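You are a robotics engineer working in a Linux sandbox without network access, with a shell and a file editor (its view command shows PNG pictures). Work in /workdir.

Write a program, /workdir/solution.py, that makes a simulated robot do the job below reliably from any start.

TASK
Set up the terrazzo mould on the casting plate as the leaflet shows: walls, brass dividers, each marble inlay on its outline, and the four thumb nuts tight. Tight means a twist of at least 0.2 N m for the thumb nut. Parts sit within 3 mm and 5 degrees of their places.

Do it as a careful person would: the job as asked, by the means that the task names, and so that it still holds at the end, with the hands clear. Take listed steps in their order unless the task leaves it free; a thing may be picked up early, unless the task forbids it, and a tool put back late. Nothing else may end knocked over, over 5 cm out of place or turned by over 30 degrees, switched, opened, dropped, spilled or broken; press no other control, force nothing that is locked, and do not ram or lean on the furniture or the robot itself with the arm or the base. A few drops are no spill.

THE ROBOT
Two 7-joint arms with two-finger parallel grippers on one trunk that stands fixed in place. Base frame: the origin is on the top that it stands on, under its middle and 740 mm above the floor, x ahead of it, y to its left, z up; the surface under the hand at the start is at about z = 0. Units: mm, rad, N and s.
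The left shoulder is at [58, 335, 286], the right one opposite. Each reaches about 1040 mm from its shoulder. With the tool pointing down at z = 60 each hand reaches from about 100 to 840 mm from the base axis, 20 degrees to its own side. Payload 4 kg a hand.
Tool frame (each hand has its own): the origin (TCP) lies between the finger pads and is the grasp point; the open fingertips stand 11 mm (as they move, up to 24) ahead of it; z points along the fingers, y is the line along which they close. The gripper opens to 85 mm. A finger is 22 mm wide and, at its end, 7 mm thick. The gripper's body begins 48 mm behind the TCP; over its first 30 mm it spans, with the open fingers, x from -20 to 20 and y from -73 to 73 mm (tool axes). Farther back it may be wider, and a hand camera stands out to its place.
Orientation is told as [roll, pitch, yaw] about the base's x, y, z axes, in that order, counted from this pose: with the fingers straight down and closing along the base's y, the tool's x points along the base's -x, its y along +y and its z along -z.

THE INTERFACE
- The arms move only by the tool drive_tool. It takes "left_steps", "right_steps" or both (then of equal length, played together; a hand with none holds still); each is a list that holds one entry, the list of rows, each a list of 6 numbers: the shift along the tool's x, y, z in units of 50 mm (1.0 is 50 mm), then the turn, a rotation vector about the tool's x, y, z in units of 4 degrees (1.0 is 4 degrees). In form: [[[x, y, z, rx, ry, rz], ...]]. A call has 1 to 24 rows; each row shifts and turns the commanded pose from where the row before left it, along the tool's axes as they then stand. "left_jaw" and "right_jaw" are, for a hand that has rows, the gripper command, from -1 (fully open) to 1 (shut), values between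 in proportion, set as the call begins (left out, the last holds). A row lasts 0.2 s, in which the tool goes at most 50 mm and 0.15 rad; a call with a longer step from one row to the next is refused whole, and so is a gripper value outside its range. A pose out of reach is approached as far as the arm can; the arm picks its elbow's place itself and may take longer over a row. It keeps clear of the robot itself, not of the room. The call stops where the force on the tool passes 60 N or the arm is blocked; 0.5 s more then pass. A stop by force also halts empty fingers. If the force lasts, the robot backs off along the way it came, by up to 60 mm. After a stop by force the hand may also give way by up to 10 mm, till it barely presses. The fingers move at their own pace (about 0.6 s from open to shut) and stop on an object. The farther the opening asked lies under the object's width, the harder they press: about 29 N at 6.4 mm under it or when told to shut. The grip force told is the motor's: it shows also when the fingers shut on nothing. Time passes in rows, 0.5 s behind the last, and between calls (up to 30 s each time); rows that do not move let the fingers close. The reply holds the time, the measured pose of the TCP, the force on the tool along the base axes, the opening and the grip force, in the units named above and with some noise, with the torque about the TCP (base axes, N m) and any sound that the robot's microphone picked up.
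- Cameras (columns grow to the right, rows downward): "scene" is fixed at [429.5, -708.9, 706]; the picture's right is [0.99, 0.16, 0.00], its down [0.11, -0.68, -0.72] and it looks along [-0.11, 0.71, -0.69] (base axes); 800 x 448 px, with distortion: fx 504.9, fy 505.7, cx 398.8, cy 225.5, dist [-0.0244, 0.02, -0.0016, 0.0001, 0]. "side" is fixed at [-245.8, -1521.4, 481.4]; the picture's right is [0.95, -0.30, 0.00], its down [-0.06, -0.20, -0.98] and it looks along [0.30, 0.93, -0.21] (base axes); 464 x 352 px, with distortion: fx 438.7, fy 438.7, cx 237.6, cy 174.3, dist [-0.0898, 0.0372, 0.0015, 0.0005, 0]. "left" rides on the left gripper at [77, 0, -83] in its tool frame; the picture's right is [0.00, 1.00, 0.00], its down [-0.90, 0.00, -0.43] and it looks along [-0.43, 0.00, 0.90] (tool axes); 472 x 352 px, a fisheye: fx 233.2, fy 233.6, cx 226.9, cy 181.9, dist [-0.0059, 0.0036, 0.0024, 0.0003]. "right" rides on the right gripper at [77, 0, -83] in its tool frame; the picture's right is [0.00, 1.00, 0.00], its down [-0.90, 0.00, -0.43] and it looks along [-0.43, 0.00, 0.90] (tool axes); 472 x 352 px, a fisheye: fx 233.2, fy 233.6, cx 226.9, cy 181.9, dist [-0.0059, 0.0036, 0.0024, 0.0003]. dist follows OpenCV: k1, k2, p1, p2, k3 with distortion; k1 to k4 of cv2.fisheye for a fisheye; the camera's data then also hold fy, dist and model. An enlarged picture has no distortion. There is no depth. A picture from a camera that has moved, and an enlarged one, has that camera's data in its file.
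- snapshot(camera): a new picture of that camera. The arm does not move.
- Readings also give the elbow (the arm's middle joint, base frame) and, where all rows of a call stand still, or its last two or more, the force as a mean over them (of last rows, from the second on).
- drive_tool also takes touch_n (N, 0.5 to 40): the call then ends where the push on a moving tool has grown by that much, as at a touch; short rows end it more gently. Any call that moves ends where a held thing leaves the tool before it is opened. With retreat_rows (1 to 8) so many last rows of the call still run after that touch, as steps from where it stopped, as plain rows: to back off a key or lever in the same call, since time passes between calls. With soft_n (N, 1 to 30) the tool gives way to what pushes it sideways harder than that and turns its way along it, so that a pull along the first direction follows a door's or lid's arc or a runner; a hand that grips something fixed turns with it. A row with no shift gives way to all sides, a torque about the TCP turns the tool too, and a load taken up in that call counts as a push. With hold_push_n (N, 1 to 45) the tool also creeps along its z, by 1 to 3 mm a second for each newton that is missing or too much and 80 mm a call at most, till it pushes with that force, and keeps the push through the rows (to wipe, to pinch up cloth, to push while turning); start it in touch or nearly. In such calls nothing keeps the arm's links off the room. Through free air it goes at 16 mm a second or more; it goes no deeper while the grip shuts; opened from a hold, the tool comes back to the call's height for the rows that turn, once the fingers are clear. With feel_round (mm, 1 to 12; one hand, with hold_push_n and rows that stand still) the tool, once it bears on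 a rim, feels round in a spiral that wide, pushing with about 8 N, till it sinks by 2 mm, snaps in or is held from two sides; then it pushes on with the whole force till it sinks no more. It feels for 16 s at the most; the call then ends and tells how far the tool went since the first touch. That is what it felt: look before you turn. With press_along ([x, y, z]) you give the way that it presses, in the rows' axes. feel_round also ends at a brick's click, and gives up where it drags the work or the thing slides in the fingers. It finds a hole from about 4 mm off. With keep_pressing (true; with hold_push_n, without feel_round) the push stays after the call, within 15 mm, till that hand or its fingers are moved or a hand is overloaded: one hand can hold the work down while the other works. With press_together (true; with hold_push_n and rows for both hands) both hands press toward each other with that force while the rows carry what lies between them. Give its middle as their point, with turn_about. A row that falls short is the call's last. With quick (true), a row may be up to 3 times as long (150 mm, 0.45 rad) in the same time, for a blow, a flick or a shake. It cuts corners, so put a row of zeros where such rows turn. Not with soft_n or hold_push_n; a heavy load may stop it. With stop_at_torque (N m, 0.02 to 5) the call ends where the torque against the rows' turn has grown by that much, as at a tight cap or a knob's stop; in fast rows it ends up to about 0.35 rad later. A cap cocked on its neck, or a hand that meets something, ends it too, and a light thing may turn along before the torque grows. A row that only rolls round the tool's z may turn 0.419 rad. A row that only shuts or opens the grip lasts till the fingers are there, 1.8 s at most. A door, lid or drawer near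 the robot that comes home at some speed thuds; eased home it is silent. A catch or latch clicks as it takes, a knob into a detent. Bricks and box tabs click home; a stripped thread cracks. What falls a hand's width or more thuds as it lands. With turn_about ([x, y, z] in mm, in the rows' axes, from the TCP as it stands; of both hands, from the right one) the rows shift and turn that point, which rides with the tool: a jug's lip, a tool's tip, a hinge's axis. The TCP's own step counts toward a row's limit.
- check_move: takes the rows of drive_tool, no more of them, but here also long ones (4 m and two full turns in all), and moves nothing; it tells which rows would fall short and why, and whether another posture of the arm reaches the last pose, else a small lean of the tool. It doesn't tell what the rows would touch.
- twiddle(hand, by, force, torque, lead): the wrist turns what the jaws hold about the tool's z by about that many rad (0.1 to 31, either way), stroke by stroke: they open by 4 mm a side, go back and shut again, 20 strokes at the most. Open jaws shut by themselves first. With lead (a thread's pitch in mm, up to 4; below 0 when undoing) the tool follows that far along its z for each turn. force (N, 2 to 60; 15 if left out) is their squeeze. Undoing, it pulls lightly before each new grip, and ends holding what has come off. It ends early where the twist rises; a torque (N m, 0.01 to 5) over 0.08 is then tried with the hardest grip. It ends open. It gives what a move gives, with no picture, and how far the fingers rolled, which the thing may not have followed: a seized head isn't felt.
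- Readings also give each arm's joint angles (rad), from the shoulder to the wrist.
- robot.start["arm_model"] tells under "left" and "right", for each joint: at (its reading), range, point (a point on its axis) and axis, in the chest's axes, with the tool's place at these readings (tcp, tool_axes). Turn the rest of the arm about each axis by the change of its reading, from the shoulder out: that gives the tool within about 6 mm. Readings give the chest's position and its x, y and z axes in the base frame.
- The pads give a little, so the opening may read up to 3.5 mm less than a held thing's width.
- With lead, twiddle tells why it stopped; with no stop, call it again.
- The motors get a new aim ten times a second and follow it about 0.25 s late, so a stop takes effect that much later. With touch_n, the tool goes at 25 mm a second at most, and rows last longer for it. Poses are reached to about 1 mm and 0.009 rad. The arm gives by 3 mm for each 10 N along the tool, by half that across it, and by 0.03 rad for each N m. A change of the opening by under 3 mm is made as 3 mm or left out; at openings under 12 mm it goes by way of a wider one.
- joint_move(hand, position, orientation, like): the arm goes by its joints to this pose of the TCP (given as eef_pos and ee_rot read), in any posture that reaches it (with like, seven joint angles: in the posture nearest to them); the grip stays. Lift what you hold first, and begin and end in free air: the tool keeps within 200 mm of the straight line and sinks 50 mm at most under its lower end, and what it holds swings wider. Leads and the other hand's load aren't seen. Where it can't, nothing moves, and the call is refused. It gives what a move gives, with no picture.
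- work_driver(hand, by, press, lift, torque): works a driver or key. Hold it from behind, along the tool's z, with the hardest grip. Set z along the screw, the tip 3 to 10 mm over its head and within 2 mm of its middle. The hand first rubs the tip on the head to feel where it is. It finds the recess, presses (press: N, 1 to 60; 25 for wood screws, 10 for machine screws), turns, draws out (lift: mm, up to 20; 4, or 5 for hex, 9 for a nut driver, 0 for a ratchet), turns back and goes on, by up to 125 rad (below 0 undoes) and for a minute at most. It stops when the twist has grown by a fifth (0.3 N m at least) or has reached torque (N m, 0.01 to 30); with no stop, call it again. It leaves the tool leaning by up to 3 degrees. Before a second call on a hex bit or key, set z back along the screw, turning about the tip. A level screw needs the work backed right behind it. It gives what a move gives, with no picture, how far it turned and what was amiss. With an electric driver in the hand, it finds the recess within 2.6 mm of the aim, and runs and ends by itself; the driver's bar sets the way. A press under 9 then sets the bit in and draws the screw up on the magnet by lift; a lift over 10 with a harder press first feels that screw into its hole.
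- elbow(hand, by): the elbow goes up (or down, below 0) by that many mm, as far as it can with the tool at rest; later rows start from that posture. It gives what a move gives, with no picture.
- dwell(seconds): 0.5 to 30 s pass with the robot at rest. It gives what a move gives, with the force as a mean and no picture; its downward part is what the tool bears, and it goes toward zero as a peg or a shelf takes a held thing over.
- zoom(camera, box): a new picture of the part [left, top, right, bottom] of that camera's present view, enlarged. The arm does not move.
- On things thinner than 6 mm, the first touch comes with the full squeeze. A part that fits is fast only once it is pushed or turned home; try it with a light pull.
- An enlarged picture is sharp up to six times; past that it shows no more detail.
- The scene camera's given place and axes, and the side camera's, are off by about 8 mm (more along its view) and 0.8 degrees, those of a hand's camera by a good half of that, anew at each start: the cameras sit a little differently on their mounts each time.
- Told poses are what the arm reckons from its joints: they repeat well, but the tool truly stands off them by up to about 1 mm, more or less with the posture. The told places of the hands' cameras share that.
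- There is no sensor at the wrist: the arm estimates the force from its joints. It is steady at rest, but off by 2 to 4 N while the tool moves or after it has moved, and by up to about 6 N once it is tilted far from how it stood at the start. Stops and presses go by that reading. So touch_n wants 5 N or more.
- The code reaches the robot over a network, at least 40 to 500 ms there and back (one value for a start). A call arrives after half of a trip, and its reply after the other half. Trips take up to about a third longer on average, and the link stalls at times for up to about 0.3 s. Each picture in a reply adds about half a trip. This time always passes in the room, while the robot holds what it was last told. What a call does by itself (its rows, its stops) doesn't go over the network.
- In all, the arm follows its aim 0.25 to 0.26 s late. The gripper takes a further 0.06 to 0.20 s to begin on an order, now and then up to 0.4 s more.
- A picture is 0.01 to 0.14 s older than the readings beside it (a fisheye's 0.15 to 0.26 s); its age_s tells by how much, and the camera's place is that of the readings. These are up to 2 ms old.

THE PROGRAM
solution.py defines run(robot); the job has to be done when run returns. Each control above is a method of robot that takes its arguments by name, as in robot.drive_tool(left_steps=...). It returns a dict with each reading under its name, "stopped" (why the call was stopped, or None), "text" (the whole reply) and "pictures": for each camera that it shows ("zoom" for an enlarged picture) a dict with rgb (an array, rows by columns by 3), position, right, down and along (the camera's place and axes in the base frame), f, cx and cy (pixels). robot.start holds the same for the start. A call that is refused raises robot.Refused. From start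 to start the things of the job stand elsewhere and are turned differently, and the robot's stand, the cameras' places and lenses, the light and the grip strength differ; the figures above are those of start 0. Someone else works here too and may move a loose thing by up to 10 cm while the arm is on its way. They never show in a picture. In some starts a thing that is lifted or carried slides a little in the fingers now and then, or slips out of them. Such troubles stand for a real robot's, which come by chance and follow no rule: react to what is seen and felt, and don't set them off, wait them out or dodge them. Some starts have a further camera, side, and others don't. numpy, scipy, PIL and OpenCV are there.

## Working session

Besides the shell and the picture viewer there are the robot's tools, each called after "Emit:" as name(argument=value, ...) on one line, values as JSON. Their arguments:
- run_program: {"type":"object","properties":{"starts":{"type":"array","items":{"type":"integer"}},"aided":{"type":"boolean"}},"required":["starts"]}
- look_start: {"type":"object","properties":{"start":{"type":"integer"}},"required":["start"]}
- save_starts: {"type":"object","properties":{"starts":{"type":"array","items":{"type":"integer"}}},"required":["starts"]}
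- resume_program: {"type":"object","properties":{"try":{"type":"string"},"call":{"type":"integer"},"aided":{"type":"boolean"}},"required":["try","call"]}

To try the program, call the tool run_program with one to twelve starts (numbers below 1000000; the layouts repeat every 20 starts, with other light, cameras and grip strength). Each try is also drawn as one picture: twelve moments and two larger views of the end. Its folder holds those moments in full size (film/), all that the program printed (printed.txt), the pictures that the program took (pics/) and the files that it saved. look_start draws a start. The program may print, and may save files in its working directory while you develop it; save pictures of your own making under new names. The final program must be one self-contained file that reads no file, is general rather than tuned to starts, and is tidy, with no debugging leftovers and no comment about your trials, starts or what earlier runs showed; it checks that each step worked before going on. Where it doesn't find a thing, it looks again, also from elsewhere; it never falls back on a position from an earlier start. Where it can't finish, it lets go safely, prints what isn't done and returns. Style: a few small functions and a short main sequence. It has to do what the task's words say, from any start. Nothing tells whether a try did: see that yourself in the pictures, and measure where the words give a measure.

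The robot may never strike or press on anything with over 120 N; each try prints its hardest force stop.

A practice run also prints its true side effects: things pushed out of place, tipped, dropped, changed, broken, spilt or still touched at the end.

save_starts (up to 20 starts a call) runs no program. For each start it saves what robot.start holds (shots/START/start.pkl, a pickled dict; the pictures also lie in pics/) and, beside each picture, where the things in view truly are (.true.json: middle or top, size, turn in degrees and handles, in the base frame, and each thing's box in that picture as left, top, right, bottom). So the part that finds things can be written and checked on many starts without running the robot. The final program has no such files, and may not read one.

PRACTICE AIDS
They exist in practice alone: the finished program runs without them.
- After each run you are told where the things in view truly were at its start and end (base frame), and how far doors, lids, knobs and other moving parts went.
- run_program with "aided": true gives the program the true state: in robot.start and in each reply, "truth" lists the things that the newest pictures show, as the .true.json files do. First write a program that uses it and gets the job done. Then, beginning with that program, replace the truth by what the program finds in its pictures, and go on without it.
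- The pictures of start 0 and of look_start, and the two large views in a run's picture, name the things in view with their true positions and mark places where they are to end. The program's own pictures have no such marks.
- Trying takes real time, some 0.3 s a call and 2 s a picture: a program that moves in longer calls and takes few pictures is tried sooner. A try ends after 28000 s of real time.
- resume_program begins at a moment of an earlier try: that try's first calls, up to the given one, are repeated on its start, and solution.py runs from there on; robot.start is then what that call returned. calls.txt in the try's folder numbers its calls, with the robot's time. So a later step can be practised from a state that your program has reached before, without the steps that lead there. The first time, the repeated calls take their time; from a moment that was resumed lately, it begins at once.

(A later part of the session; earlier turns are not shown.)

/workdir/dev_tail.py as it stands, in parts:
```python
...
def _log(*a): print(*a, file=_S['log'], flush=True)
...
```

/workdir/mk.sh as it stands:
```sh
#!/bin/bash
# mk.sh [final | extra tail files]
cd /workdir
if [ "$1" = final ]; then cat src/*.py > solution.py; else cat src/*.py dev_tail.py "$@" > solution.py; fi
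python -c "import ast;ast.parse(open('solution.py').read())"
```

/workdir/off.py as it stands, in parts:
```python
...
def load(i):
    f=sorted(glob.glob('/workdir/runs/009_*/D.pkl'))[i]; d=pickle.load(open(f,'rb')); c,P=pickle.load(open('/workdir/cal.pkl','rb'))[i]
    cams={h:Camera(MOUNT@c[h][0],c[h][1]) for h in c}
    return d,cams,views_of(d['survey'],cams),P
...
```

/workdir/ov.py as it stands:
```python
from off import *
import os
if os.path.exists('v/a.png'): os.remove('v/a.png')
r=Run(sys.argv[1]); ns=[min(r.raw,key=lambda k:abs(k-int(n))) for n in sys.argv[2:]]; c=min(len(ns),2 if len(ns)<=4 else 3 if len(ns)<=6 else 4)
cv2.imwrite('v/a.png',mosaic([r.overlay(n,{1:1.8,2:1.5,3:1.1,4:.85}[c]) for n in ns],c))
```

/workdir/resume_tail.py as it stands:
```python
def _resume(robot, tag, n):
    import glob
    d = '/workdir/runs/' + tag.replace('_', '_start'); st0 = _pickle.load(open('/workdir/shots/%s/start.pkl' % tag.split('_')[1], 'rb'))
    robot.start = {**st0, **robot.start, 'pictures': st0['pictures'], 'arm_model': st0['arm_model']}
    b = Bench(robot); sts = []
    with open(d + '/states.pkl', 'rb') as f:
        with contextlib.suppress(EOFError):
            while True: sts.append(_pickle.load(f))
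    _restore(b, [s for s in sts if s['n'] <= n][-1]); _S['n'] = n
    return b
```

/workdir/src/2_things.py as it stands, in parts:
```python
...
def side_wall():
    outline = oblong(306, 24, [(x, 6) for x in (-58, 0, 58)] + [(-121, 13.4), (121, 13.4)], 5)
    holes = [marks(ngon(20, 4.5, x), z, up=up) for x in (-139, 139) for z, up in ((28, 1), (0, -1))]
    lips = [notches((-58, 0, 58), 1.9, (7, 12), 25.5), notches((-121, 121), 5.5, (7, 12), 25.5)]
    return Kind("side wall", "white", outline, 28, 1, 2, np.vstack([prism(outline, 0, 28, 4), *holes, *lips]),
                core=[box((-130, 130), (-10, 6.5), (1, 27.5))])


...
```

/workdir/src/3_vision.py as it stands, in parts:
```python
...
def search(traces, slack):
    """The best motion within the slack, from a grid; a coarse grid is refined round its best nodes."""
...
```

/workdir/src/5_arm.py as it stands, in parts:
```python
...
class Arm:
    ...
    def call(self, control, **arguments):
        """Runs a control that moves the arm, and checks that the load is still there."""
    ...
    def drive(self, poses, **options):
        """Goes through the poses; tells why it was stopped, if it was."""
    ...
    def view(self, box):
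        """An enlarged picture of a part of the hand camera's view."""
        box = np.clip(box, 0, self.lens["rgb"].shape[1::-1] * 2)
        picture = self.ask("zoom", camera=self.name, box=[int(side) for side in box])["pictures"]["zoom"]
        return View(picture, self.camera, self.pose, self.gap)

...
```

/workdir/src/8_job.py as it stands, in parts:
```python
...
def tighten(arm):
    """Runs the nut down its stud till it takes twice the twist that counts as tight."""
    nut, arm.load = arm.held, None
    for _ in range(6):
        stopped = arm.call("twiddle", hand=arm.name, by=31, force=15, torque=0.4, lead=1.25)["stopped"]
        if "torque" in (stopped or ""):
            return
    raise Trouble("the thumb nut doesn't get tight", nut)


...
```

```bash
cd /workdir; cat > sq.sh <<'E'
#!/bin/bash
# sq.sh TAG from_call to_call [grep]
awk -v a="#$2 " -v b="#$3 " 'index($0,a){on=1} on{print} index($0,b){exit}' runs/${1/_/_start}/log.txt | grep -E "${4:-.}" | sed -E "s/\{'stopped.*//; s/-0\.0([], ])/0\1/g; s/\.0([], ])/\1/g; s/, / /g; ${J:-s/ J( -?[0-9.]+){7\}//}; s/^ +//; s/\{'touch_n': 7\} t[0-9]+//; s/STOP in row/STOP/; s/\((left|right) hand\): touch//; s/ +$//" | cut -c1-${W:-110}
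E
chmod +x sq.sh; grep -n "set_in" runs/024_start52/log.txt | head -3; ./sq.sh 024_52 105 186 "plan|fit.*side wall|held|touch_n|!!|mould" | grep -v -E "d \[.*\] *$" | head -0; ./sq.sh 024_52 100 230 "plan|held|touch_n|!!" | sed 's/side wall //' | awk '!/held/ || (++n%3!=1)' | head -48
```

```text
79:  set_in
123:  set_in
272:  set_in
plan left c0.7 off0 d18 p0 r0 o39  [377.7 174.6 0 0 0 -178.5]
#107 l 10 {'touch_n': 11.2} t246 [378 175.2 34] F [1.4 -0.6 0.1] g 39.3
held 116 0.63 [455.7 -101 60.6 0 -0.1 90.3] d [0 0 0.3 0 0 0]
#118 l 10 {'touch_n': 7.0} t264 [455.7 -100.5 82.8] F [0.3 -3.6 2] g 24
#121 l 20 {'touch_n': 7.0} t269 [455.1 -99.9 64.8] F [0.2 0.1 -2.8] g 24   STOP 10
held 122 0.63 [454.7 -99.5 31.3 -0.1 -3.5 90.5] d [0.8 0 0.7 0 -3.8 0.1]
held 128 0.59 [455.1 -100.5 60.2 -0.1 -0.2 90.2] d [0 0 0.1 0 0 0]
#133 l 10 {'touch_n': 7.0} t285 [455.8 -99 81.4] F [-0.9 1.9 -0.7] g 24
#138 l 20 {'touch_n': 7.0} t292 [455.7 -99.4 73.5] F [-2.4 3.6 0.6] g 24   STOP 6
held 139 0.64 [455.1 -100.8 39.8 0.2 -0.4 90.2] d [0 0 -0.1 0 0 0]
held 145 0.62 [456.1 -99.5 59.5 -0.2 -0.1 90.1] d [0 0 0 0 0 0]
#149 l 10 {'touch_n': 7.0} t306 [457.4 -98.8 91.7] F [0.2 -0.6 -0.4] g 24   STOP 6
held 150 0.63 [456.7 -100.3 57.9 0.2 -0.2 90.2] d [0 0 -0.1 0 0 0]
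held 156 0.63 [454.5 -100.2 59.6 0.1 -0.4 89.7] d [0 0 0 0 0 0]
#158 l 10 {'touch_n': 7.0} t317 [456.5 -100 91.1] F [2 -0.9 -1.9] g 24   STOP 6
held 159 0.66 [456 -101.4 57.2 0 -0.3 90.2] d [0 0 0 0 0 0]
held 165 0.54 [455.4 -100 60.2 0 -0.4 90.2] d [0 0 -0.1 0 0 0]
#170 l 10 {'touch_n': 7.0} t333 [454.9 -99.1 81.2] F [2.5 -0.8 -1] g 24
#172 l 20 {'touch_n': 7.0} t338 [454.6 -99.4 54.6] F [-0.2 1 -1.4] g 24   STOP 16
held 173 0.68 [453.9 -100.9 20.8 0.3 -0.5 90.1] d [-0.1 0 0.2 0 -0.3 0]
held 179 0.68 [453.8 -100.8 59.9 -0.2 0.3 90.4] d [0 0 0 0 0 0]
#182 l 10 {'touch_n': 7.0} t352 [455.2 -98 90.4] F [1.4 -2.9 -1.3] g 24   STOP 6
held 183 0.65 [454.7 -99.5 56.2 -0.1 -0.3 89.9] d [0 0 -0.4 0 0 0]
!! the doesn't go in call 185
#190 l 15 {'touch_n': 7.0} t371 [361.7 120.5 34.6] F [2.9 -0.2 -2.5] g 24   STOP 12
plan right c1.3 off0 d18 p0 r0 o39  [359.2 119.1 0 0 0 -0.2]
plan right c0.8 off0 d18 p0 r0 o39  [359.7 120.2 0 0 0 -0.6]
#220 r 11 {'touch_n': 11.2} t441 [360 120.5 34.2] F [-0.1 -2.2 0.5] g 39.6
held 228 0.56 [454.7 -99.6 60.3 -0.2 -0.3 90.2] d [0 -0.1 0 0 0 0]
#230 r 10 {'touch_n': 7.0} t457 [454.9 -98.9 85.2] F [0 -1.2 -2.6] g 24
```

```bash
cd /workdir; for a in "024_53 712 810" "024_56 695 790"; do ./sq.sh $a "plan|held|touch_n|!!|mould|fit.*nut" | sed 's/thumb nut //' | awk '/touch_n|#/{print prev2; print prev; print} /!!|plan/{print} {prev2=prev; prev=$0}' | grep -v "^$" | uniq | grep -v settled | sed -E 's/ d \[.*//; s/ F \[.*STOP/ STOP/' | tr '\n' ';' | sed 's/STOP [0-9]*;/&\n/g' | cut -c1-330; echo; done
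```

```text
held 699 0.80 [314.2 -139.9 60.1 0.2 0.2 -90.4];fit [699] mould 0.75 [384.6 -1.4 15 0 0 -90.1];#700 l 10 {'touch_n': 7.0} t1430 [315.5 -139.5 84.3] STOP 7;
held 707 0.81 [314.7 -139.5 60 0.2 0.2 -89.9];fit [707] mould 0.76 [385 -1.7 15 0 0 -90.2];#708 l 10 {'touch_n': 7.0} t1438 [315.4 -139.1 84.2] STOP 8;
held 715 0.79 [314.7 -140.7 60 0.2 0.2 -90.4];fit [715] mould 0.73 [384.6 -1.8 15 0 0 -90.1];#716 l 10 {'touch_n': 7.0} t1445 [315.3 -139.7 84.5] STOP 7;
held 723 0.80 [314.2 -139.9 60.1 -0.2 0.1 -90];fit [723] mould 0.76 [385 -1.7 15 0 0 -90.2];#725 l 10 {'touch_n': 7.0} t1454 [314.7 -139.4 83.8] STOP 7;
held 732 0.79 [314.7 -139.7 60.1 -0.1 0.3 -90.5];fit [732] mould 0.74 [385 -1.6 15 0 0 -90.2];#735 l 11 {'touch_n': 7.0} t1464 [315.9 -139.2 84.4] STOP 7;
held 742 0.80 [313.8 -140.7 60.2 -0.1 0 -90.3];fit [742] mould 0.73 [385.2 -1.4 15 0 0 -90.2];#744 l 10 {'touch_n': 7.0} t1472 [315.8 -140.8 85.3] STOP 7;
!! the doesn't go in call 747;fit [745] mould 0.74 [384.8 -1.9 15 0 0 -90.2];!! the doesn't go in call 747;#751 l 15 {'touch_n': 7.0} t1483 [240.3 -200.1 28.7] STOP 13;
plan left c1.2 off0 d13 p0 r0 o43  [240.2 -200.4 0 0 0 165];plan left c0.9 off0 d13 p0 r0 o43  [241.1 -200.6 0 0 0 165];fit [775] 0.81 [240.9 -200.3 0 0 0 165];#778 l 11 {'touch_n': 11.2} t1517 [241.9 -199.4 29.1] F [-2.8 -0.3 0.1] g 43.2;held 788 0.89 [315.1 -139.9 60 -0.1 -0.1 -90.2];fit [788] mould 0.72 [384.7 -1.5 15 0 0 -90
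```

```bash
cd /workdir; cat > t79.py <<'E'
import glob,re,sys,numpy as np
np.set_printoptions(precision=1,suppress=True)
for f in sorted(glob.glob('runs/%s_*/log.txt'%sys.argv[1])):
    L=open(f).read().split('\n'); out=[]; kind=None; on=False
    num=lambda s:[float(x) for x in s.split(',')]
    for i,l in enumerate(L):
        if l.startswith('PUT'): kind=l.split()[1]; place=num(re.search(r'\[(.*?)\]',l).group(1))
        if l.startswith('  set_in'): on=kind=='thumb'; out+=['|']*on
        if l.startswith(('  tighten','  !!')): on=False
        m=re.search(r"#\d+ ([lr]) (9|10|11) \{'touch_n': 7.0\} t\d+ \[(.*?)\] F \[(.*?)\]",l)
        if on and m:
            h=[x for x in L[:i] if x.startswith('    held')][-1]; tcp=[x for x in L[:L.index(h)] if re.match(r' +#\d+ [lr] ',x)][-1]
            hp=num(re.search(r'\[(.*?)\]',h).group(1)); t0=num(re.search(r't\d+ \[(.*?)\]',tcp).group(1)); t=num(m.group(3))
            out.append('%s%.1f'%(m.group(1),hp[2]+t[2]-t0[2])+('' if 'STOP' in l else 'n'))
    print(f.split('/')[1],' '.join(out))
E
python t79.py 024; python t79.py 020; python ov.py 024_56 699 701 715 717 788 745
```

```text
024_start52 | l50.4 | l50.4 | l50.6 | l50.3
024_start53 | r50.4 | l50.2 | l55.8 l54.2 l55.5 l54.8 l55.4 l55.7 | l50.4 | l50.0
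024_start54 | r50.7 | l55.7 l50.2 | r51.1 | l50.3
024_start55 | l50.0 | r50.3n | l55.5 l50.1 | r50.6n
024_start56 | r51.5 | l55.2 l50.3 | l55.6 l55.4 l55.7 l54.9 l55.4 l56.3 | l54.9 l50.2 | l50.1
024_start57 | l50.1 | l50.1 | l49.8 | l49.9
024_start58 | r50.4 | l49.8 | r50.5 | l50.4
024_start59 | r50.2 | l50.6 | r50.7 | r50.2
024_start60 | l50.7 | l55.2 l49.8 | l50.4n | l50.3
024_start63 | r50.4 | l50.3n | l54.5 l50.1 | l49.8
024_start64 | r50.8 | l56.6 l50.1n | l50.4 | l50.5
024_start68 | l49.4 | l50.5 | l50.9 | r50.4
020_start40 | l57.1 l55.2 l55.7 l50.6 | l50.1n | l50.3 | l50.2
020_start41 | l50.7n | l50.6 | l50.3n | l50.3
020_start42 | r50.6 | l50.4 | r50.9 | r50.7
020_start43 | | r54.6 r50.2n | l55.2 l50.2 | l50.3 | l50.2n
020_start44 | r50.4 | | l50.7n | l50.5 | l50.5
020_start45 | l55.7 l50.3 | l55.2 l50.1 | l50.7 | r50.6
020_start46 | l54.9 l50.4 | l50.3n | l51.4n | l50.8
020_start47 | r50.3 | l49.9 | r50.4 | l50.5
020_start48 | l50.0 | l50.1 | l50.0 | r49.7
020_start49 | r50.2 | l55.4 l50.4 | r49.6 | l50.7n
020_start50 | r50.3 | l50.6 | r55.5 r50.3 | l50.9
020_start51 | r50.2 | l50.3n | r51.0 | l50.3
```

View /workdir/v/a.png

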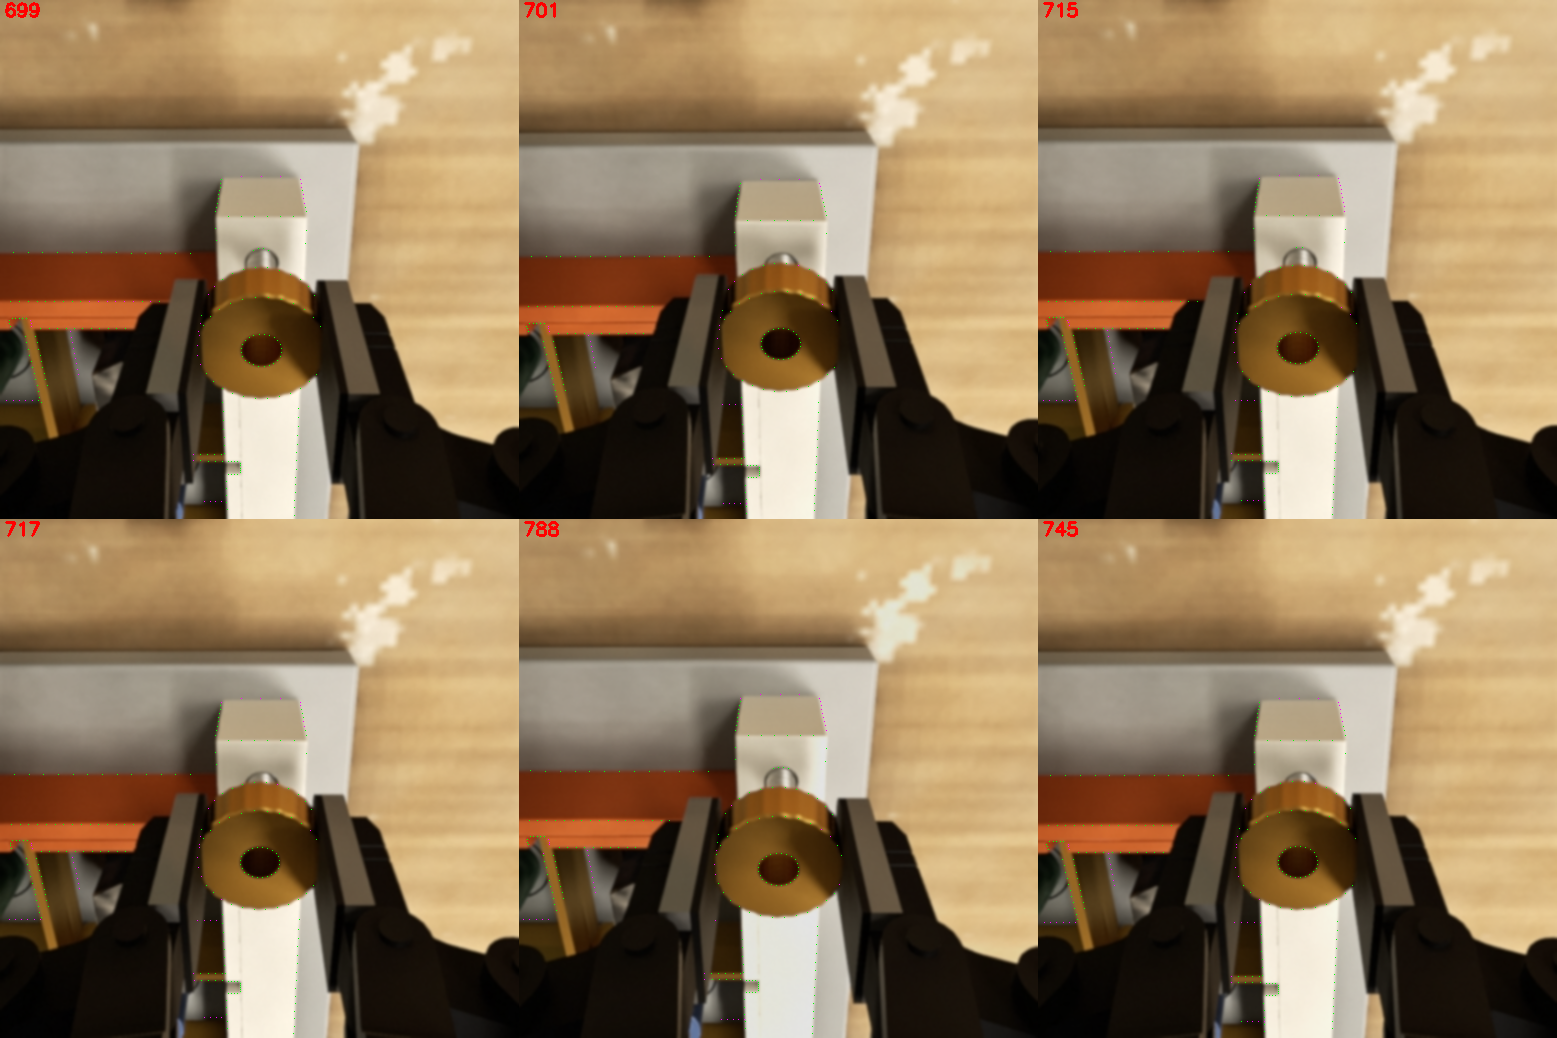

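```bash
cd /workdir; cat > t80.py <<'E'
import glob,re,sys,numpy as np
np.set_printoptions(precision=1,suppress=True)
num=lambda s:np.array([float(x) for x in s.split(',')])
for f in sorted(glob.glob('runs/02[04]_*/log.txt')):
    L=open(f).read().split('\n'); out=[]; kind=None; on=False
    for i,l in enumerate(L):
        if l.startswith('PUT'): kind=l.split()[1]; place=num(re.search(r'\[(.*?)\]',l).group(1))
        if l.startswith('  set_in'): on=kind==sys.argv[1]; seq=[]
        if on and l.startswith(('  tighten','  !!','  inspect')):
            on=False
            if len(seq)>1: print(f.split('/')[1][-2:],place,' '.join(seq))
        m=re.search(r"#\d+ ([lr]) (9|10|11) \{'touch_n': 7.0\} t\d+ \[(.*?)\] F \[(.*?)\]",l)
        if on and m:
            j=max(k for k in range(i) if L[k].startswith('    held')); mv=lambda n:[x for x in L[:n] if re.match(r' +#\d+ [lr] ',x)][-1]
            hp=num(re.search(r'\[(.*?)\]',L[j]).group(1)); P=lambda x:num(re.search(r't\d+ \[(.*?)\]',x).group(1))
            M=num(re.search(r'mould [0-9.]+ \[(.*?)\]',L[j+1]).group(1)); a=np.radians(M[5]); aim=M[:2]+np.array([[np.cos(a),-np.sin(a)],[np.sin(a),np.cos(a)]])@place
            t0=P(mv(j)); e0=hp[:2]+(P(mv(i))-t0)[:2]-aim; e1=hp[:2]+(P(l)-t0)[:2]-aim; z=hp[2]+P(l)[2]-t0[2]
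            seq.append('%s(%.1f %.1f)>(%.1f %.1f)%s'%(m.group(1),*e0,*e1,'B' if z>53 else 'ok'))
E
python t80.py thumb; python t80.py side
```

```text
40 [139.  70.] l(-0.1 -0.1)>(1.1 -0.9)B l(-0.1 0.6)>(-0.1 0.2)B l(0.2 0.1)>(0.0 0.4)B l(-1.3 0.1)>(-0.8 0.7)ok
43 [139.  70.] r(0.1 -0.2)>(0.1 0.9)B r(0.4 0.8)>(-0.5 1.4)ok
43 [-139.   70.] l(0.4 -0.5)>(0.0 0.6)B l(0.2 0.9)>(-0.8 1.5)ok
45 [139.  70.] l(0.2 -0.3)>(0.1 0.9)B l(-0.2 1.4)>(-0.4 1.2)ok
45 [-139.   70.] l(-0.4 -0.3)>(-0.4 0.5)B l(0.1 1.3)>(-0.5 1.1)ok
46 [139.  70.] l(0.5 0.3)>(-0.3 0.2)B l(-0.1 1.0)>(-0.7 0.3)ok
49 [-139.   70.] l(0.3 -0.5)>(0.3 -0.1)B l(0.2 0.9)>(-0.4 0.9)ok
50 [139. -70.] r(-0.6 -0.4)>(-0.3 0.2)B r(-0.1 0.8)>(-0.8 1.0)ok
53 [139. -70.] l(-0.1 -0.4)>(0.0 -0.2)B l(0.3 0.5)>(0.5 1.4)B l(0.1 -0.3)>(0.0 0.4)B l(-1.2 0.5)>(-0.2 1.1)B l(1.2 0.7)>(1.3 0.9)B l(0.2 -1.0)>(0.1 -0.2)B
54 [-139.   70.] l(0.2 -0.1)>(-0.1 0.4)B l(0.5 0.8)>(-0.2 0.9)ok
55 [139. -70.] l(0.2 -0.5)>(0.6 -0.3)B l(0.3 1.1)>(0.5 1.4)ok
56 [-139.   70.] l(0.4 -0.1)>(0.3 0.8)B l(-0.2 0.7)>(-0.7 0.7)ok
56 [139. -70.] l(-0.2 0.4)>(0.5 0.4)B l(0.2 1.0)>(0.3 1.1)B l(0.3 -0.0)>(0.3 0.8)B l(-1.1 0.2)>(-0.6 0.8)B l(1.5 0.4)>(0.7 1.1)B l(0.5 -0.9)>(0.4 -0.8)B
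56 [139. -70.] l(-0.5 -0.0)>(0.0 0.4)B l(-0.1 1.0)>(-0.1 1.5)ok
60 [-139.   70.] l(-0.3 0.5)>(-0.0 0.8)B l(0.5 0.8)>(-0.1 1.1)ok
63 [139. -70.] l(-0.4 0.2)>(0.1 0.2)B l(0.3 0.9)>(0.3 1.1)ok
64 [-139.   70.] l(0.6 -0.2)>(0.7 -1.0)B l(0.4 1.5)>(0.2 0.7)ok
40 [ 0. 70.] l(0.3 0.1)>(0.5 -0.1)ok l(-0.5 -0.9)>(0.2 -0.3)ok l(0.2 -0.5)>(-0.4 0.1)ok
43 [  0. -70.] r(-0.2 0.3)>(0.4 0.9)ok r(-0.1 1.5)>(-0.2 -0.5)ok r(-0.4 -0.1)>(-0.4 0.2)ok r(-1.0 0.7)>(-1.2 0.7)ok r(1.1 0.3)>(0.5 1.2)ok
44 [ 0. 70.] r(-0.4 -0.2)>(0.0 -0.1)ok r(0.1 -1.2)>(0.2 -1.3)B r(-0.4 0.5)>(0.1 0.8)ok
45 [ 0. 70.] l(0.2 -0.2)>(0.1 0.1)B l(0.6 -1.5)>(0.8 -0.6)B l(0.4 -0.1)>(-0.4 -0.5)ok
48 [ 0. 70.] l(-0.6 -0.4)>(-0.8 -0.1)B l(0.2 -1.2)>(0.3 -1.3)B l(-0.3 -0.0)>(-0.4 -0.7)ok l(0.8 -0.9)>(1.2 -0.8)ok
50 [  0. -70.] r(0.2 0.5)>(-0.0 0.6)B r(0.3 1.2)>(0.4 1.3)B r(0.3 0.2)>(-0.0 -0.1)ok
52 [-0. 70.] l(-0.2 0.3)>(0.1 -0.2)ok l(0.4 -0.5)>(0.3 -0.1)ok l(0.6 0.1)>(0.7 0.3)B l(0.9 -0.4)>(0.8 -0.7)B l(-0.9 -0.3)>(-0.8 0.4)ok l(0.0 1.1)>(-0.5 1.1)B
```

```bash
cd /workdir; cat > t81.py <<'E'
import glob,re,sys,numpy as np
np.set_printoptions(precision=2,suppress=True,linewidth=150)
num=lambda s:np.array([float(x) for x in s.split(',')])
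R=[]
for f in sorted(glob.glob('runs/02[04]_*/log.txt')):
    L=open(f).read().split('\n'); kind=None; on=False
    for i,l in enumerate(L):
        if l.startswith('PUT'): kind=l.split()[1]; place=num(re.search(r'\[(.*?)\]',l).group(1))
        if l.startswith('  set_in'): on=kind==sys.argv[1]; n=0
        if l.startswith(('  tighten','  !!','  inspect')): on=False
        m=re.search(r"#\d+ ([lr]) (9|10|11) \{'touch_n': 7.0\} t\d+ \[(.*?)\] F \[(.*?)\]",l)
        if on and m:
            j=max(k for k in range(i) if L[k].startswith('    held')); mv=lambda n:[x for x in L[:n] if re.match(r' +#\d+ [lr] ',x)][-1]
            hp=num(re.search(r'\[(.*?)\]',L[j]).group(1)); P=lambda x:num(re.search(r't\d+ \[(.*?)\]',x).group(1))
            M=num(re.search(r'mould [0-9.]+ \[(.*?)\]',L[j+1]).group(1)); rot=lambda a:np.array([[np.cos(a),-np.sin(a)],[np.sin(a),np.cos(a)]]); aim=M[:2]+rot(np.radians(M[5]))@place
            t0=P(mv(j)); e0=hp[:2]+(P(mv(i))-t0)[:2]-aim; e1=hp[:2]+(P(l)-t0)[:2]-aim; z=hp[2]+P(l)[2]-t0[2]; Q=rot(-np.radians(hp[5]))
            R.append([n,z>53,*(Q@e0),*(Q@e1),hp[5],m.group(1)=='l',*place]); n+=1
R=np.array(R); F=R[R[:,0]==0]
print('yaw',np.unique(np.round(F[:,6]/15)*15,return_counts=True))
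for b in (0,1): print('first, blocked' if b else 'first, ok',(F[:,1]==b).sum(),F[F[:,1]==b][:,2:6].mean(0),F[F[:,1]==b][:,2:6].std(0))
x=(R[:,2]+R[:,4])/2
for lo in np.arange(-1.5,1,.3):
    s=(x>=lo)&(x<lo+.3); print('x %.1f'%lo,'first',int((s&(R[:,0]==0)).sum()),'blocked',int(R[s&(R[:,0]==0),1].sum()),'later',int((s&(R[:,0]>0)).sum()),int(R[s&(R[:,0]>0),1].sum()))
for p in np.unique(F[:,8:10],axis=0):
    for h in (0,1):
        s=(F[:,8:10]==p).all(1)&(F[:,7]==h); print(p,'rl'[h],s.sum(),F[s,1].sum(),np.round(F[s,6]/15).astype(int)*15)
E
python t81.py thumb
```

```text
yaw (array([-90., -75., -60., -45.]), array([91,  1,  5,  1]))
first, ok 81 [-0.06  0.02 -0.53 -0.05] [0.36 0.34 0.48 0.55]
first, blocked 17 [ 0.13  0.02 -0.23  0.16] [0.3  0.35 0.54 0.38]
x -1.5 first 0 blocked 0 later 4 0
x -1.2 first 3 blocked 0 later 9 2
x -0.9 first 9 blocked 1 later 6 3
x -0.6 first 34 blocked 3 later 4 3
x -0.3 first 31 blocked 7 later 2 2
x 0.0 first 16 blocked 3 later 0 0
x 0.3 first 5 blocked 3 later 1 1
x 0.6 first 0 blocked 0 later 1 1
x 0.9 first 0 blocked 0 later 0 0
[-139.  -70.] r 6 0.0 [-75 -60 -60 -45 -60 -60]
[-139.  -70.] l 18 0.0 [-90 -90 -90 -90 -90 -90 -90 -90 -90 -90 -90 -90 -90 -90 -90 -90 -90 -90]
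[-139.   70.] r 1 0.0 [-60]
[-139.   70.] l 23 7.0 [-90 -90 -90 -90 -90 -90 -90 -90 -90 -90 -90 -90 -90 -90 -90 -90 -90 -90 -90 -90 -90 -90 -90]
[139. -70.] r 8 1.0 [-90 -90 -90 -90 -90 -90 -90 -90]
[139. -70.] l 18 5.0 [-90 -90 -90 -90 -90 -90 -90 -90 -90 -90 -90 -90 -90 -90 -90 -90 -90 -90]
[139.  70.] r 14 1.0 [-90 -90 -90 -90 -90 -90 -90 -90 -90 -90 -90 -90 -90 -90]
[139.  70.] l 10 3.0 [-90 -90 -90 -90 -90 -90 -90 -90 -90 -90]
```

```bash
cd /workdir; cat > exp_tail.py <<'E'
def _main(robot):
    b = _resume(robot, '024_56', 700); arm = b.arms[0]
    r = arm.call('drive_tool', left_steps=[[[0.0] * 6] * 2], hold_push_n=7, feel_round=3)
    print(r['text'][:700])
    arm.view([150, 100, 310, 260])
    for _ in range(6):
        r = arm.call("twiddle", hand=arm.name, by=31, force=15, torque=0.4, lead=1.25); print(r['stopped'], r['left_eef_pos'])
        if 'torque' in (r['stopped'] or ''): break
E
./mk.sh resume_tail.py exp_tail.py; grep -n -E "^(699|700|701) " runs/024_start56/calls.txt; tail -2 runs/024_start56/calls.txt
```

```text
699:699 1427.8 s zoom
700:700 1430.1 s drive_tool
701:701 1430.2 s zoom
847 1971.7 s drive_tool
848 1973.5 s drive_tool
```

Emit:
save_starts(starts=[52,53,56,59,63])

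```text
shots/52: start.pkl, pics/000_scene.true.json, pics/000_right.true.json, pics/000_left.true.json, pics/000_side.true.json
shots/53: start.pkl, pics/000_scene.true.json, pics/000_right.true.json, pics/000_left.true.json, pics/000_side.true.json
shots/56: start.pkl, pics/000_scene.true.json, pics/000_right.true.json, pics/000_left.true.json, pics/000_side.true.json
shots/59: start.pkl, pics/000_scene.true.json, pics/000_right.true.json, pics/000_left.true.json, pics/000_side.true.json
shots/63: start.pkl, pics/000_scene.true.json, pics/000_right.true.json, pics/000_left.true.json, pics/000_side.true.json
```

Emit:
resume_program(try="024_start56", call=700)

```text
start 56: the program ran to its end; ended at 1616 s after 5 calls; force stops 0; side effects: none; picture: runs/026_start56/film.png
truly, at the start (base frame, mm): side wall middle [387.0, 255.0, 14.0], turned 176.0 degrees; end wall middle [475.0, 527.0, 14.0], turned -150.0 degrees; side wall middle [164.0, 300.0, 14.0], turned -87.0 degrees; end wall middle [288.0, 354.0, 14.0], turned 43.0 degrees; long divider middle [416.0, -169.0, 12.0], turned -1.0 degrees; short divider middle [385.0, -270.0, 18.0], turned 0.0 degrees; short divider middle [385.0, -310.0, 18.0], turned 0.0 degrees; short divider middle [385.0, -350.0, 18.0], turned 0.0 degrees; round inlay middle [286.0, -312.0, 12.0], turned 48.0 degrees; round inlay middle [259.0, -113.0, 12.0], turned 20.0 degrees; square inlay middle [116.0, -69.0, 12.0], turned -116.0 degrees; square inlay middle [466.0, -237.0, 12.0], turned -180.0 degrees; round inlay middle [230.0, 161.0, 12.0], turned 74.0 degrees; round inlay middle [83.0, -197.0, 12.0], turned -83.0 degrees; hexagon inlay middle [148.0, -136.0, 12.0], turned 167.0 degrees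; hexagon inlay middle [505.0, -39.0, 12.0], turned -6.0 degrees
truly, at the end (base frame, mm): side wall middle [315.0, -1.0, 29.0], turned -90.0 degrees; end wall middle [386.0, -122.0, 29.0], turned 0.0 degrees; side wall middle [456.0, -1.0, 29.0], turned 90.0 degrees; end wall middle [386.0, 120.0, 29.0], turned -180.0 degrees; long divider middle [386.0, -1.0, 27.0], turned 90.0 degrees; short divider middle [385.0, -59.0, 27.0], turned 0.0 degrees; short divider middle [386.0, 0.0, 27.0], turned 0.0 degrees; short divider middle [386.0, 57.0, 27.0], turned -180.0 degrees; round inlay middle [357.0, 87.0, 27.0], turned -42.0 degrees; round inlay middle [415.0, -88.0, 27.0], turned 141.0 degrees; square inlay middle [357.0, 29.0, 27.0], turned 133.0 degrees; square inlay middle [415.0, -29.0, 27.0], turned -45.0 degrees; round inlay middle [357.0, -30.0, 27.0], turned -151.0 degrees; round inlay middle [415.0, 29.0, 27.0], turned -83.0 degrees; hexagon inlay middle [415.0, 86.0, 27.0], turned 30.0 degrees; hexagon inlay middle [356.0, -88.0, 27.0], turned -91.0 degrees
time: 1432.6
left_eef_pos: [315.3, -138.6, 79.1]
left_ee_rot: [0.003, 0.004, 1.562]
left_contact_force: [-0.9, 4.8, 1.4]
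left_mean force: [-2.17, 6.25, 4.95]
left_torque: [-0.57, -0.03, 0.03]
left_finger_gap: 25.9
left_gripper_force: 31.7
left_joint angles: [0.857, 0.803, -0.365, 1.489, 0.325, 0.909, 0.258]
left_elbow: [261.0, 105.9, 580.0]
right_eef_pos: [109.5, -629.5, 319.9]
right_ee_rot: [0.002, 0.003, 1.575]
right_contact_force: [1.6, -1.1, -0.1]
right_mean force: [1.76, -1.09, -0.15]
right_torque: [0.22, 0.44, -0.07]
right_finger_gap: 38.9
right_gripper_force: 0.0
right_joint angles: [-0.454, -0.047, 0.929, 1.847, 0.042, 1.319, -0.195]
right_elbow: [42.9, -330.8, 706.1]
left joints all
None [314.5, -139.6, 77.6]
None [315.5, -139.8, 75.7]
the twist at the wrist rose to the torque asked for [314.9, -138.8, 75.1]
```

```bash
cd /workdir; ./sq.sh 024_59 119 151 "plan|held|fit.*side|elsewh|!!|STOP|set_|jaw" | head -30; ./sq.sh 024_59 151 257 "found|look_c|plan|!!|STOP|LOOK" | W=200 cut -c1-200; python ov.py 024_59 143 148 153 158 161 241
```

```text
found side wall [153 154 157 158 161 162] [] next [('side wall' 0.35 [499 -3 15 0 0 -88]) ('side wall' 0.34 [4
look_closer [390. -32. 108.] 290
found side wall [166 167 173 174 177 178] [] next [('side wall/1' 0.46 [399 -64 15 0 0 92]) ('side wall/1' 0.4
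found side wall [181 182 185 186 189 190 193 194] [] next [('side wall/1' 0.37 [399 -75 15 0 0 -88]) ('side wa
found side wall [199 200 203 204 207 208 211 212] [] next [('side wall/1' 0.37 [312 -54 15 0 0 90]) ('side wal
look_closer [335.  20.  15.] 216.5
found side wall [215 216 219 220 223 224] [('side wall' 0.7 [401 -50 46 -4 -4 92] '')] next [('side wall/1' 0.
plan side wall right c0.8 off0 d18 p0 r0 o39  [400.6 -50 46.2 -4.2 -4.2 92]
plan side wall right c0.7 off0 d18 p0 r0 o39  [400.9 -50.4 46.2 -4.2 -4.2 92]
!! the arm fell short call 242
#243 r 5  t584 [397.4 -55.1 131.5] F [-0.8 0.3 1.7] g 0   STOP 5 (right hand): the held thing left the tool
!! the side wall slipped out call 243
LOOK_FOR side wall [399.7 -52.4 97.2]
look_closer [400. -52.  97.] 216.5
found side wall [247 248 251 252 255 256] [('side wall' 0.76 [394 -50 15 0 0 94] '')] next [('side wall/1' 0.6
```

View /workdir/v/a.png

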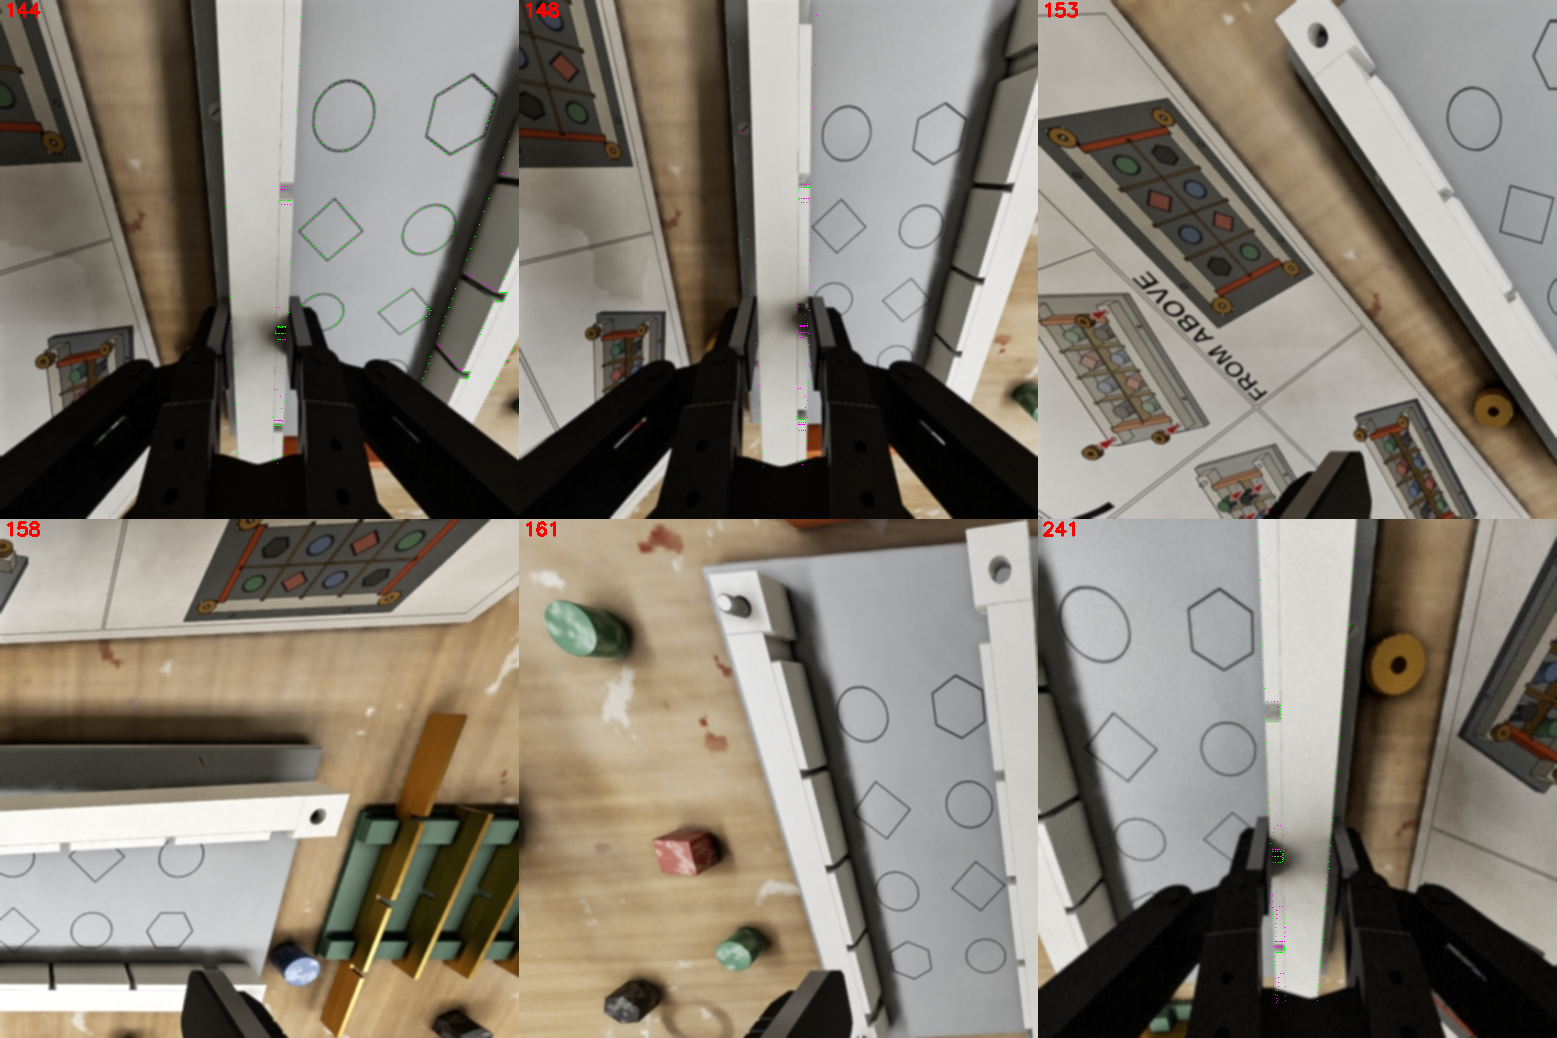

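```bash
cd /workdir; ./sq.sh 024_59 139 150 ; ./sq.sh 024_59 240 243; echo; J=";" W=150 ./sq.sh 024_63 112 124;  J=";" W=200 ./sq.sh 024_63 383 388
```

```text
#139 l 2  t286 [405.3 -49.7 94.4] F [0.3 -0.2 -1] g 24.1
#140 l 2  t287 [406.2 -49.4 94.6] F [0 -0.1 -1.9] g 24.1
settled [0.3 0.1 0 0.1 0.1 0.1]
#141 l 10 {'touch_n': 7.0} t290 [406.5 -49.8 83] F [0.2 -2 0.7] g 24.1
#142 l 2  t291 [406.4 -49.9 82.3] F [0.6 -2.3 1.5] g 24.1
settled [-0.2 0.3 0.7 0.1 0.1 0.1]
#143 l 21 {'touch_n': 7.0} t292 [406.2 -50.2 80.7] F [1.1 -2 -0.9] g 24.1   STOP 4
held 144 side wall 0.59 [405.8 -48.5 45.6 0.2 -3.7 89.5] d [2 0 -0.8 0 -3.7 -0.1]
fit [144] mould 0.90 [334.9 -49.8 15 0 0 -90.5] d [-0.3 0.1 0 0 0 -0.4]
#145 l 6  t294 [406.1 -49.1 85.9] F [1.3 -4.3 -10.8] g 24.1
#146 l 5  t296 [404.7 -49.6 91.5] F [2 -7.8 -26.5] g 24.1
#147 l 4  t298 [404 -49.5 109.8] F [1.5 -9.2 -30.9] g 24.1
held 148 side wall 0.26 [403.9 -50.3 73.4 0.5 0.2 90.9] d [0 -0.5 -1.3 0 0 0.9]
!! the side wall isn't seen upright in the hand call 148
free_hands
#149 l 2  t299 [404 -49.7 116.4] F [1.3 -8.5 -27.9] g 24.1
set_down
#150 l 24  t302 [389.9 -30.9 143.5] F [-0.4 -0.2 -1.3] g 0   STOP 3 (left hand): the held thing left the tool
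#240 r 1 {'right_jaw': 1.0} t580 [398.7 -52.5 80.5] F [-1.4 -0.2 0.9] g 24.1
fit [241] side wall 0.50 [400.8 -50 46.2 -3.9 -4.2 91.8] d [0.2 0.2 0 0 0 -0.2]
#242 r 5  t582 [393.2 -54.3 91.3] F [2 6.8 -34] g 24.1
!! the arm fell short call 242
free_hands
#243 r 5  t584 [397.4 -55.1 131.5] F [-0.8 0.3 1.7] g 0   STOP 5 (right hand): the held thing left the tool

#112 l 1 {'left_jaw': -0.13} t255 [109.5 629.2 321] F [1 -0.5 0.9] g 48.3 J -1.4 0 0 1.8 0 1.3 -0.2
#113 l 21  t260 [384.3 148.6 268.4] F [-2.7 1 0] g 48.3 J -0.7 0.3 -0.7 2.1 -0.7 1 0.5
#114 r 1 {'right_jaw': 1.0} t261 [322.4 64.8 215.1] F [1.2 -0.3 -2.8] g 28 J 0.3 0.3 -0.6 2.3 1 -0.3 1.3
#115 l 10  t264 [384.9 98.6 219.1] F [-2.3 0.2 0.3] g 48.3 J -0.5 0.4 -0.7 2.1 -0.8 0.7 0.5
settled [-0.3 -0.4 0.1 -0.1 0.4 -0.2]
#116 l 1 {'left_jaw': 1.0} t265 [384.9 98.7 219.1] F [-2.8 -0.6 0.3] g 24.1 J -0.5 0.4 -0.7 2.1 -0.8 0.7 0.5
#117 r 1 {'right_jaw': -0.13} t266 [322.5 64.8 215.2] F [1.7 -0.3 -0.9] g 48.3 J 0.3 0.3 -0.6 2.3 1 -0.3 1.3
#118 r 6  t268 [307.5 17 263.4] F [2.2 0.1 -1.1] g 48.3 J -0.3 0.1 -1 2.3 1.8 -0.4 0.5
#119 r 24  t273 [398.4 -456.6 296.5] F [1.8 0 -1.1] g 48.3 J -0.8 0 -0.3 2 2.9 -0.9 -2
#120 r 20  t281 [139.6 -628.8 321.5] F [1.7 -0.7 -1.1] g 48.3 J -3.1 -0.1 -1.6 1.8 3 -1.3 -3    {'right hand out of reach approached as far as the arm
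!! the arm fell short call 120
free_hands
#121 r 4  t282 [125.7 -628.8 322.5] F [2.2 0 0] g 48.3 J -3 -0.1 -1.5 1.8 3 -1.3 -3.1    {'right hand out of reach approached as far as the arm can': 
!! the arm fell short call 121
free_hands
#122 r 3  t283 [119.5 -627.9 321.6] F [1.8 0.3 -0.3] g 48.3 J -3 -0.1 -1.5 1.8 3 -1.3 -3.1    {'right hand out of reach approached as far as the arm c
UNWIND
#123 r joint_move0 {'position': [119.5 -627.9 321.6] 'orientation': [-0.006 0.028 1.625] 'like': [-1.3756437783382167 0 0 1.812 0 -1.316 -3.06]} t299 
set_down
#124 l 16  t304 [527 332.5 79.7] F [1 -0.7 -0.3] g 24.1 J -0.1 0.7 -0.2 1.7 0.2 0.8 0.4
#383 l 1 {'left_jaw': -0.04} t807 [311.6 -61.1 216.1] F [-0.7 1.4 1.4] g 44.1 J 0.4 0.3 -0.5 2.4 1 -0.3 1.2
#384 l 6  t809 [297 -12.3 264.4] F [-1.8 0.3 0.6] g 44.1 J 0.1 0 -0.5 2.4 1.7 -0.5 0.6
#385 l 24  t814 [391.6 452.5 297.4] F [1.9 1.4 -0.6] g 44.1 J -0.6 -0.1 -0.1 2 2.9 -0.9 -2.1
#386 l 20  t822 [116.2 626.3 322.2] F [1.1 -0.8 -0.3] g 44.1 J -3.1 -0.1 -1.5 1.8 3 -1.3 -3.1    {'left hand out of reach approached as far as the arm can': 'row 18 (row 18: joint 1 7 at its end (1 is
UNWIND
!! joint_move was refused: it found no way there; nothing moved call 386
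free_hands
UNWIND
!! joint_move was refused: it found no way there; nothing moved call 386
free_hands
UNWIND
#387 l joint_move0 {'position': [116.2 626.3 322.2] 'orientation': [0.009 0.016 -1.623] 'like': [-1.3904841365375367 0 0 1.806 0 -1.33 -3.056]} t845 [116.4 626.2 322.2] F [1 1.7 1.5] g 44.1 J 0.1 -0.2
set_down
#388 r 24  t851 [404 120.1 77] F [1.5 -0.8 -0.5] g 2.8 J 1.1 0.8 0.3 1.4 -0.2 1 -0.8
```

```bash
cd /workdir; python - <<'E'
import pickle,glob,re,numpy as np
s=pickle.load(open('shots/63/start.pkl','rb')); print(s['arm_model']['left']['range'])
for f in sorted(glob.glob('runs/02*/log.txt')+glob.glob('runs/01[4-9]*/log.txt')):
    L=open(f).read().split('\n'); last={}; n=0; flip=0
    for l in L:
        m=re.search(r'#(\d+) ([lr]) (\w*).* J((?: -?[0-9.]+){7})',l)
        if not m: continue
        J=[float(x) for x in m.group(4).split()]; flip+=abs(J[4])>2.2
        if m.group(3).startswith('joint_move') and (f>'runs/020'or abs(last[m.group(2)][4])>2): print(f[5:-8],m.group(1),last[m.group(2)],'->',J)
        last[m.group(2)]=J
    if flip: print(f[5:-8],'flipped calls',flip)
E
cat > exp_tail.py <<'E'
def _main(robot):
    b = _resume(robot, '024_59', 143); arm = b.arms[0]
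    r = arm.call('drive_tool', left_steps=[[[0.0] * 6] * 2], hold_push_n=7, feel_round=2.5)
    _log({k: v for k, v in r.items() if not k.startswith(('right', 'chest')) and k not in ('pictures', 'text')})
    arm.view([100, 20, 360, 280])
    arm.drive([arm.pose] * 10, hold_push_n=7)
    arm.view([100, 20, 360, 280])
E
./mk.sh resume_tail.py exp_tail.py
```

```text
[[-3.05433, 3.05433], [-2.19911, 2.19911], [-3.05433, 3.05433], [0.03491, 2.53073], [-3.05433, 3.05433], [-2.04204, 2.04204], [-3.05433, 3.05433]]Traceback (most recent call last):
  File "<stdin>", line 9, in <module>
KeyError: 'r'
```

Emit:
resume_program(try="024_start59", call=143)

```text
start 59: the program ran to its end; ended at 302 s after 4 calls; force stops 0; side effects: tz side0 is still touched; picture: runs/027_start59/film.png
truly, at the start (base frame, mm): side wall middle [335.0, 175.0, 14.0], turned 180.0 degrees; end wall middle [346.0, 138.0, 14.0], turned 2.0 degrees; side wall middle [357.0, 248.0, 14.0], turned 175.0 degrees; end wall middle [644.0, 299.0, 14.0], turned -65.0 degrees; long divider middle [335.0, -280.0, 18.0], turned 0.0 degrees; short divider middle [335.0, -320.0, 18.0], turned 0.0 degrees; short divider middle [335.0, -360.0, 18.0], turned 0.0 degrees; short divider middle [335.0, -400.0, 18.0], turned 0.0 degrees; round inlay middle [177.0, -119.0, 12.0], turned -16.0 degrees; round inlay middle [160.0, 90.0, 12.0], turned -85.0 degrees; square inlay middle [214.0, 345.0, 12.0], turned -36.0 degrees; square inlay middle [165.0, -41.0, 12.0], turned -98.0 degrees; round inlay middle [275.0, -239.0, 12.0], turned 63.0 degrees; round inlay middle [61.0, -241.0, 12.0], turned 155.0 degrees; hexagon inlay middle [71.0, -163.0, 12.0], turned 1.0 degrees;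 hexagon inlay middle [208.0, -397.0, 12.0], turned 61.0 degrees
truly, at the end (base frame, mm): side wall middle [405.0, -50.0, 38.0], turned 90.0 degrees; end wall middle [346.0, 138.0, 14.0], turned 2.0 degrees; side wall middle [266.0, -49.0, 29.0], turned -90.0 degrees; end wall middle [644.0, 299.0, 14.0], turned -65.0 degrees; long divider middle [335.0, -280.0, 18.0], turned 0.0 degrees; short divider middle [335.0, -320.0, 18.0], turned 0.0 degrees; short divider middle [335.0, -360.0, 18.0], turned 0.0 degrees; short divider middle [335.0, -400.0, 18.0], turned 0.0 degrees; round inlay middle [177.0, -119.0, 12.0], turned -16.0 degrees; round inlay middle [160.0, 90.0, 12.0], turned -85.0 degrees; square inlay middle [214.0, 345.0, 12.0], turned -36.0 degrees; square inlay middle [165.0, -41.0, 12.0], turned -98.0 degrees; round inlay middle [275.0, -239.0, 12.0], turned 63.0 degrees; round inlay middle [61.0, -241.0, 12.0], turned 155.0 degrees; hexagon inlay middle [71.0, -163.0, 12.0], turned 1.0 degrees; hexagon inlay middle [208.0, -397.0, 12.0], turned 61.0 degrees
```

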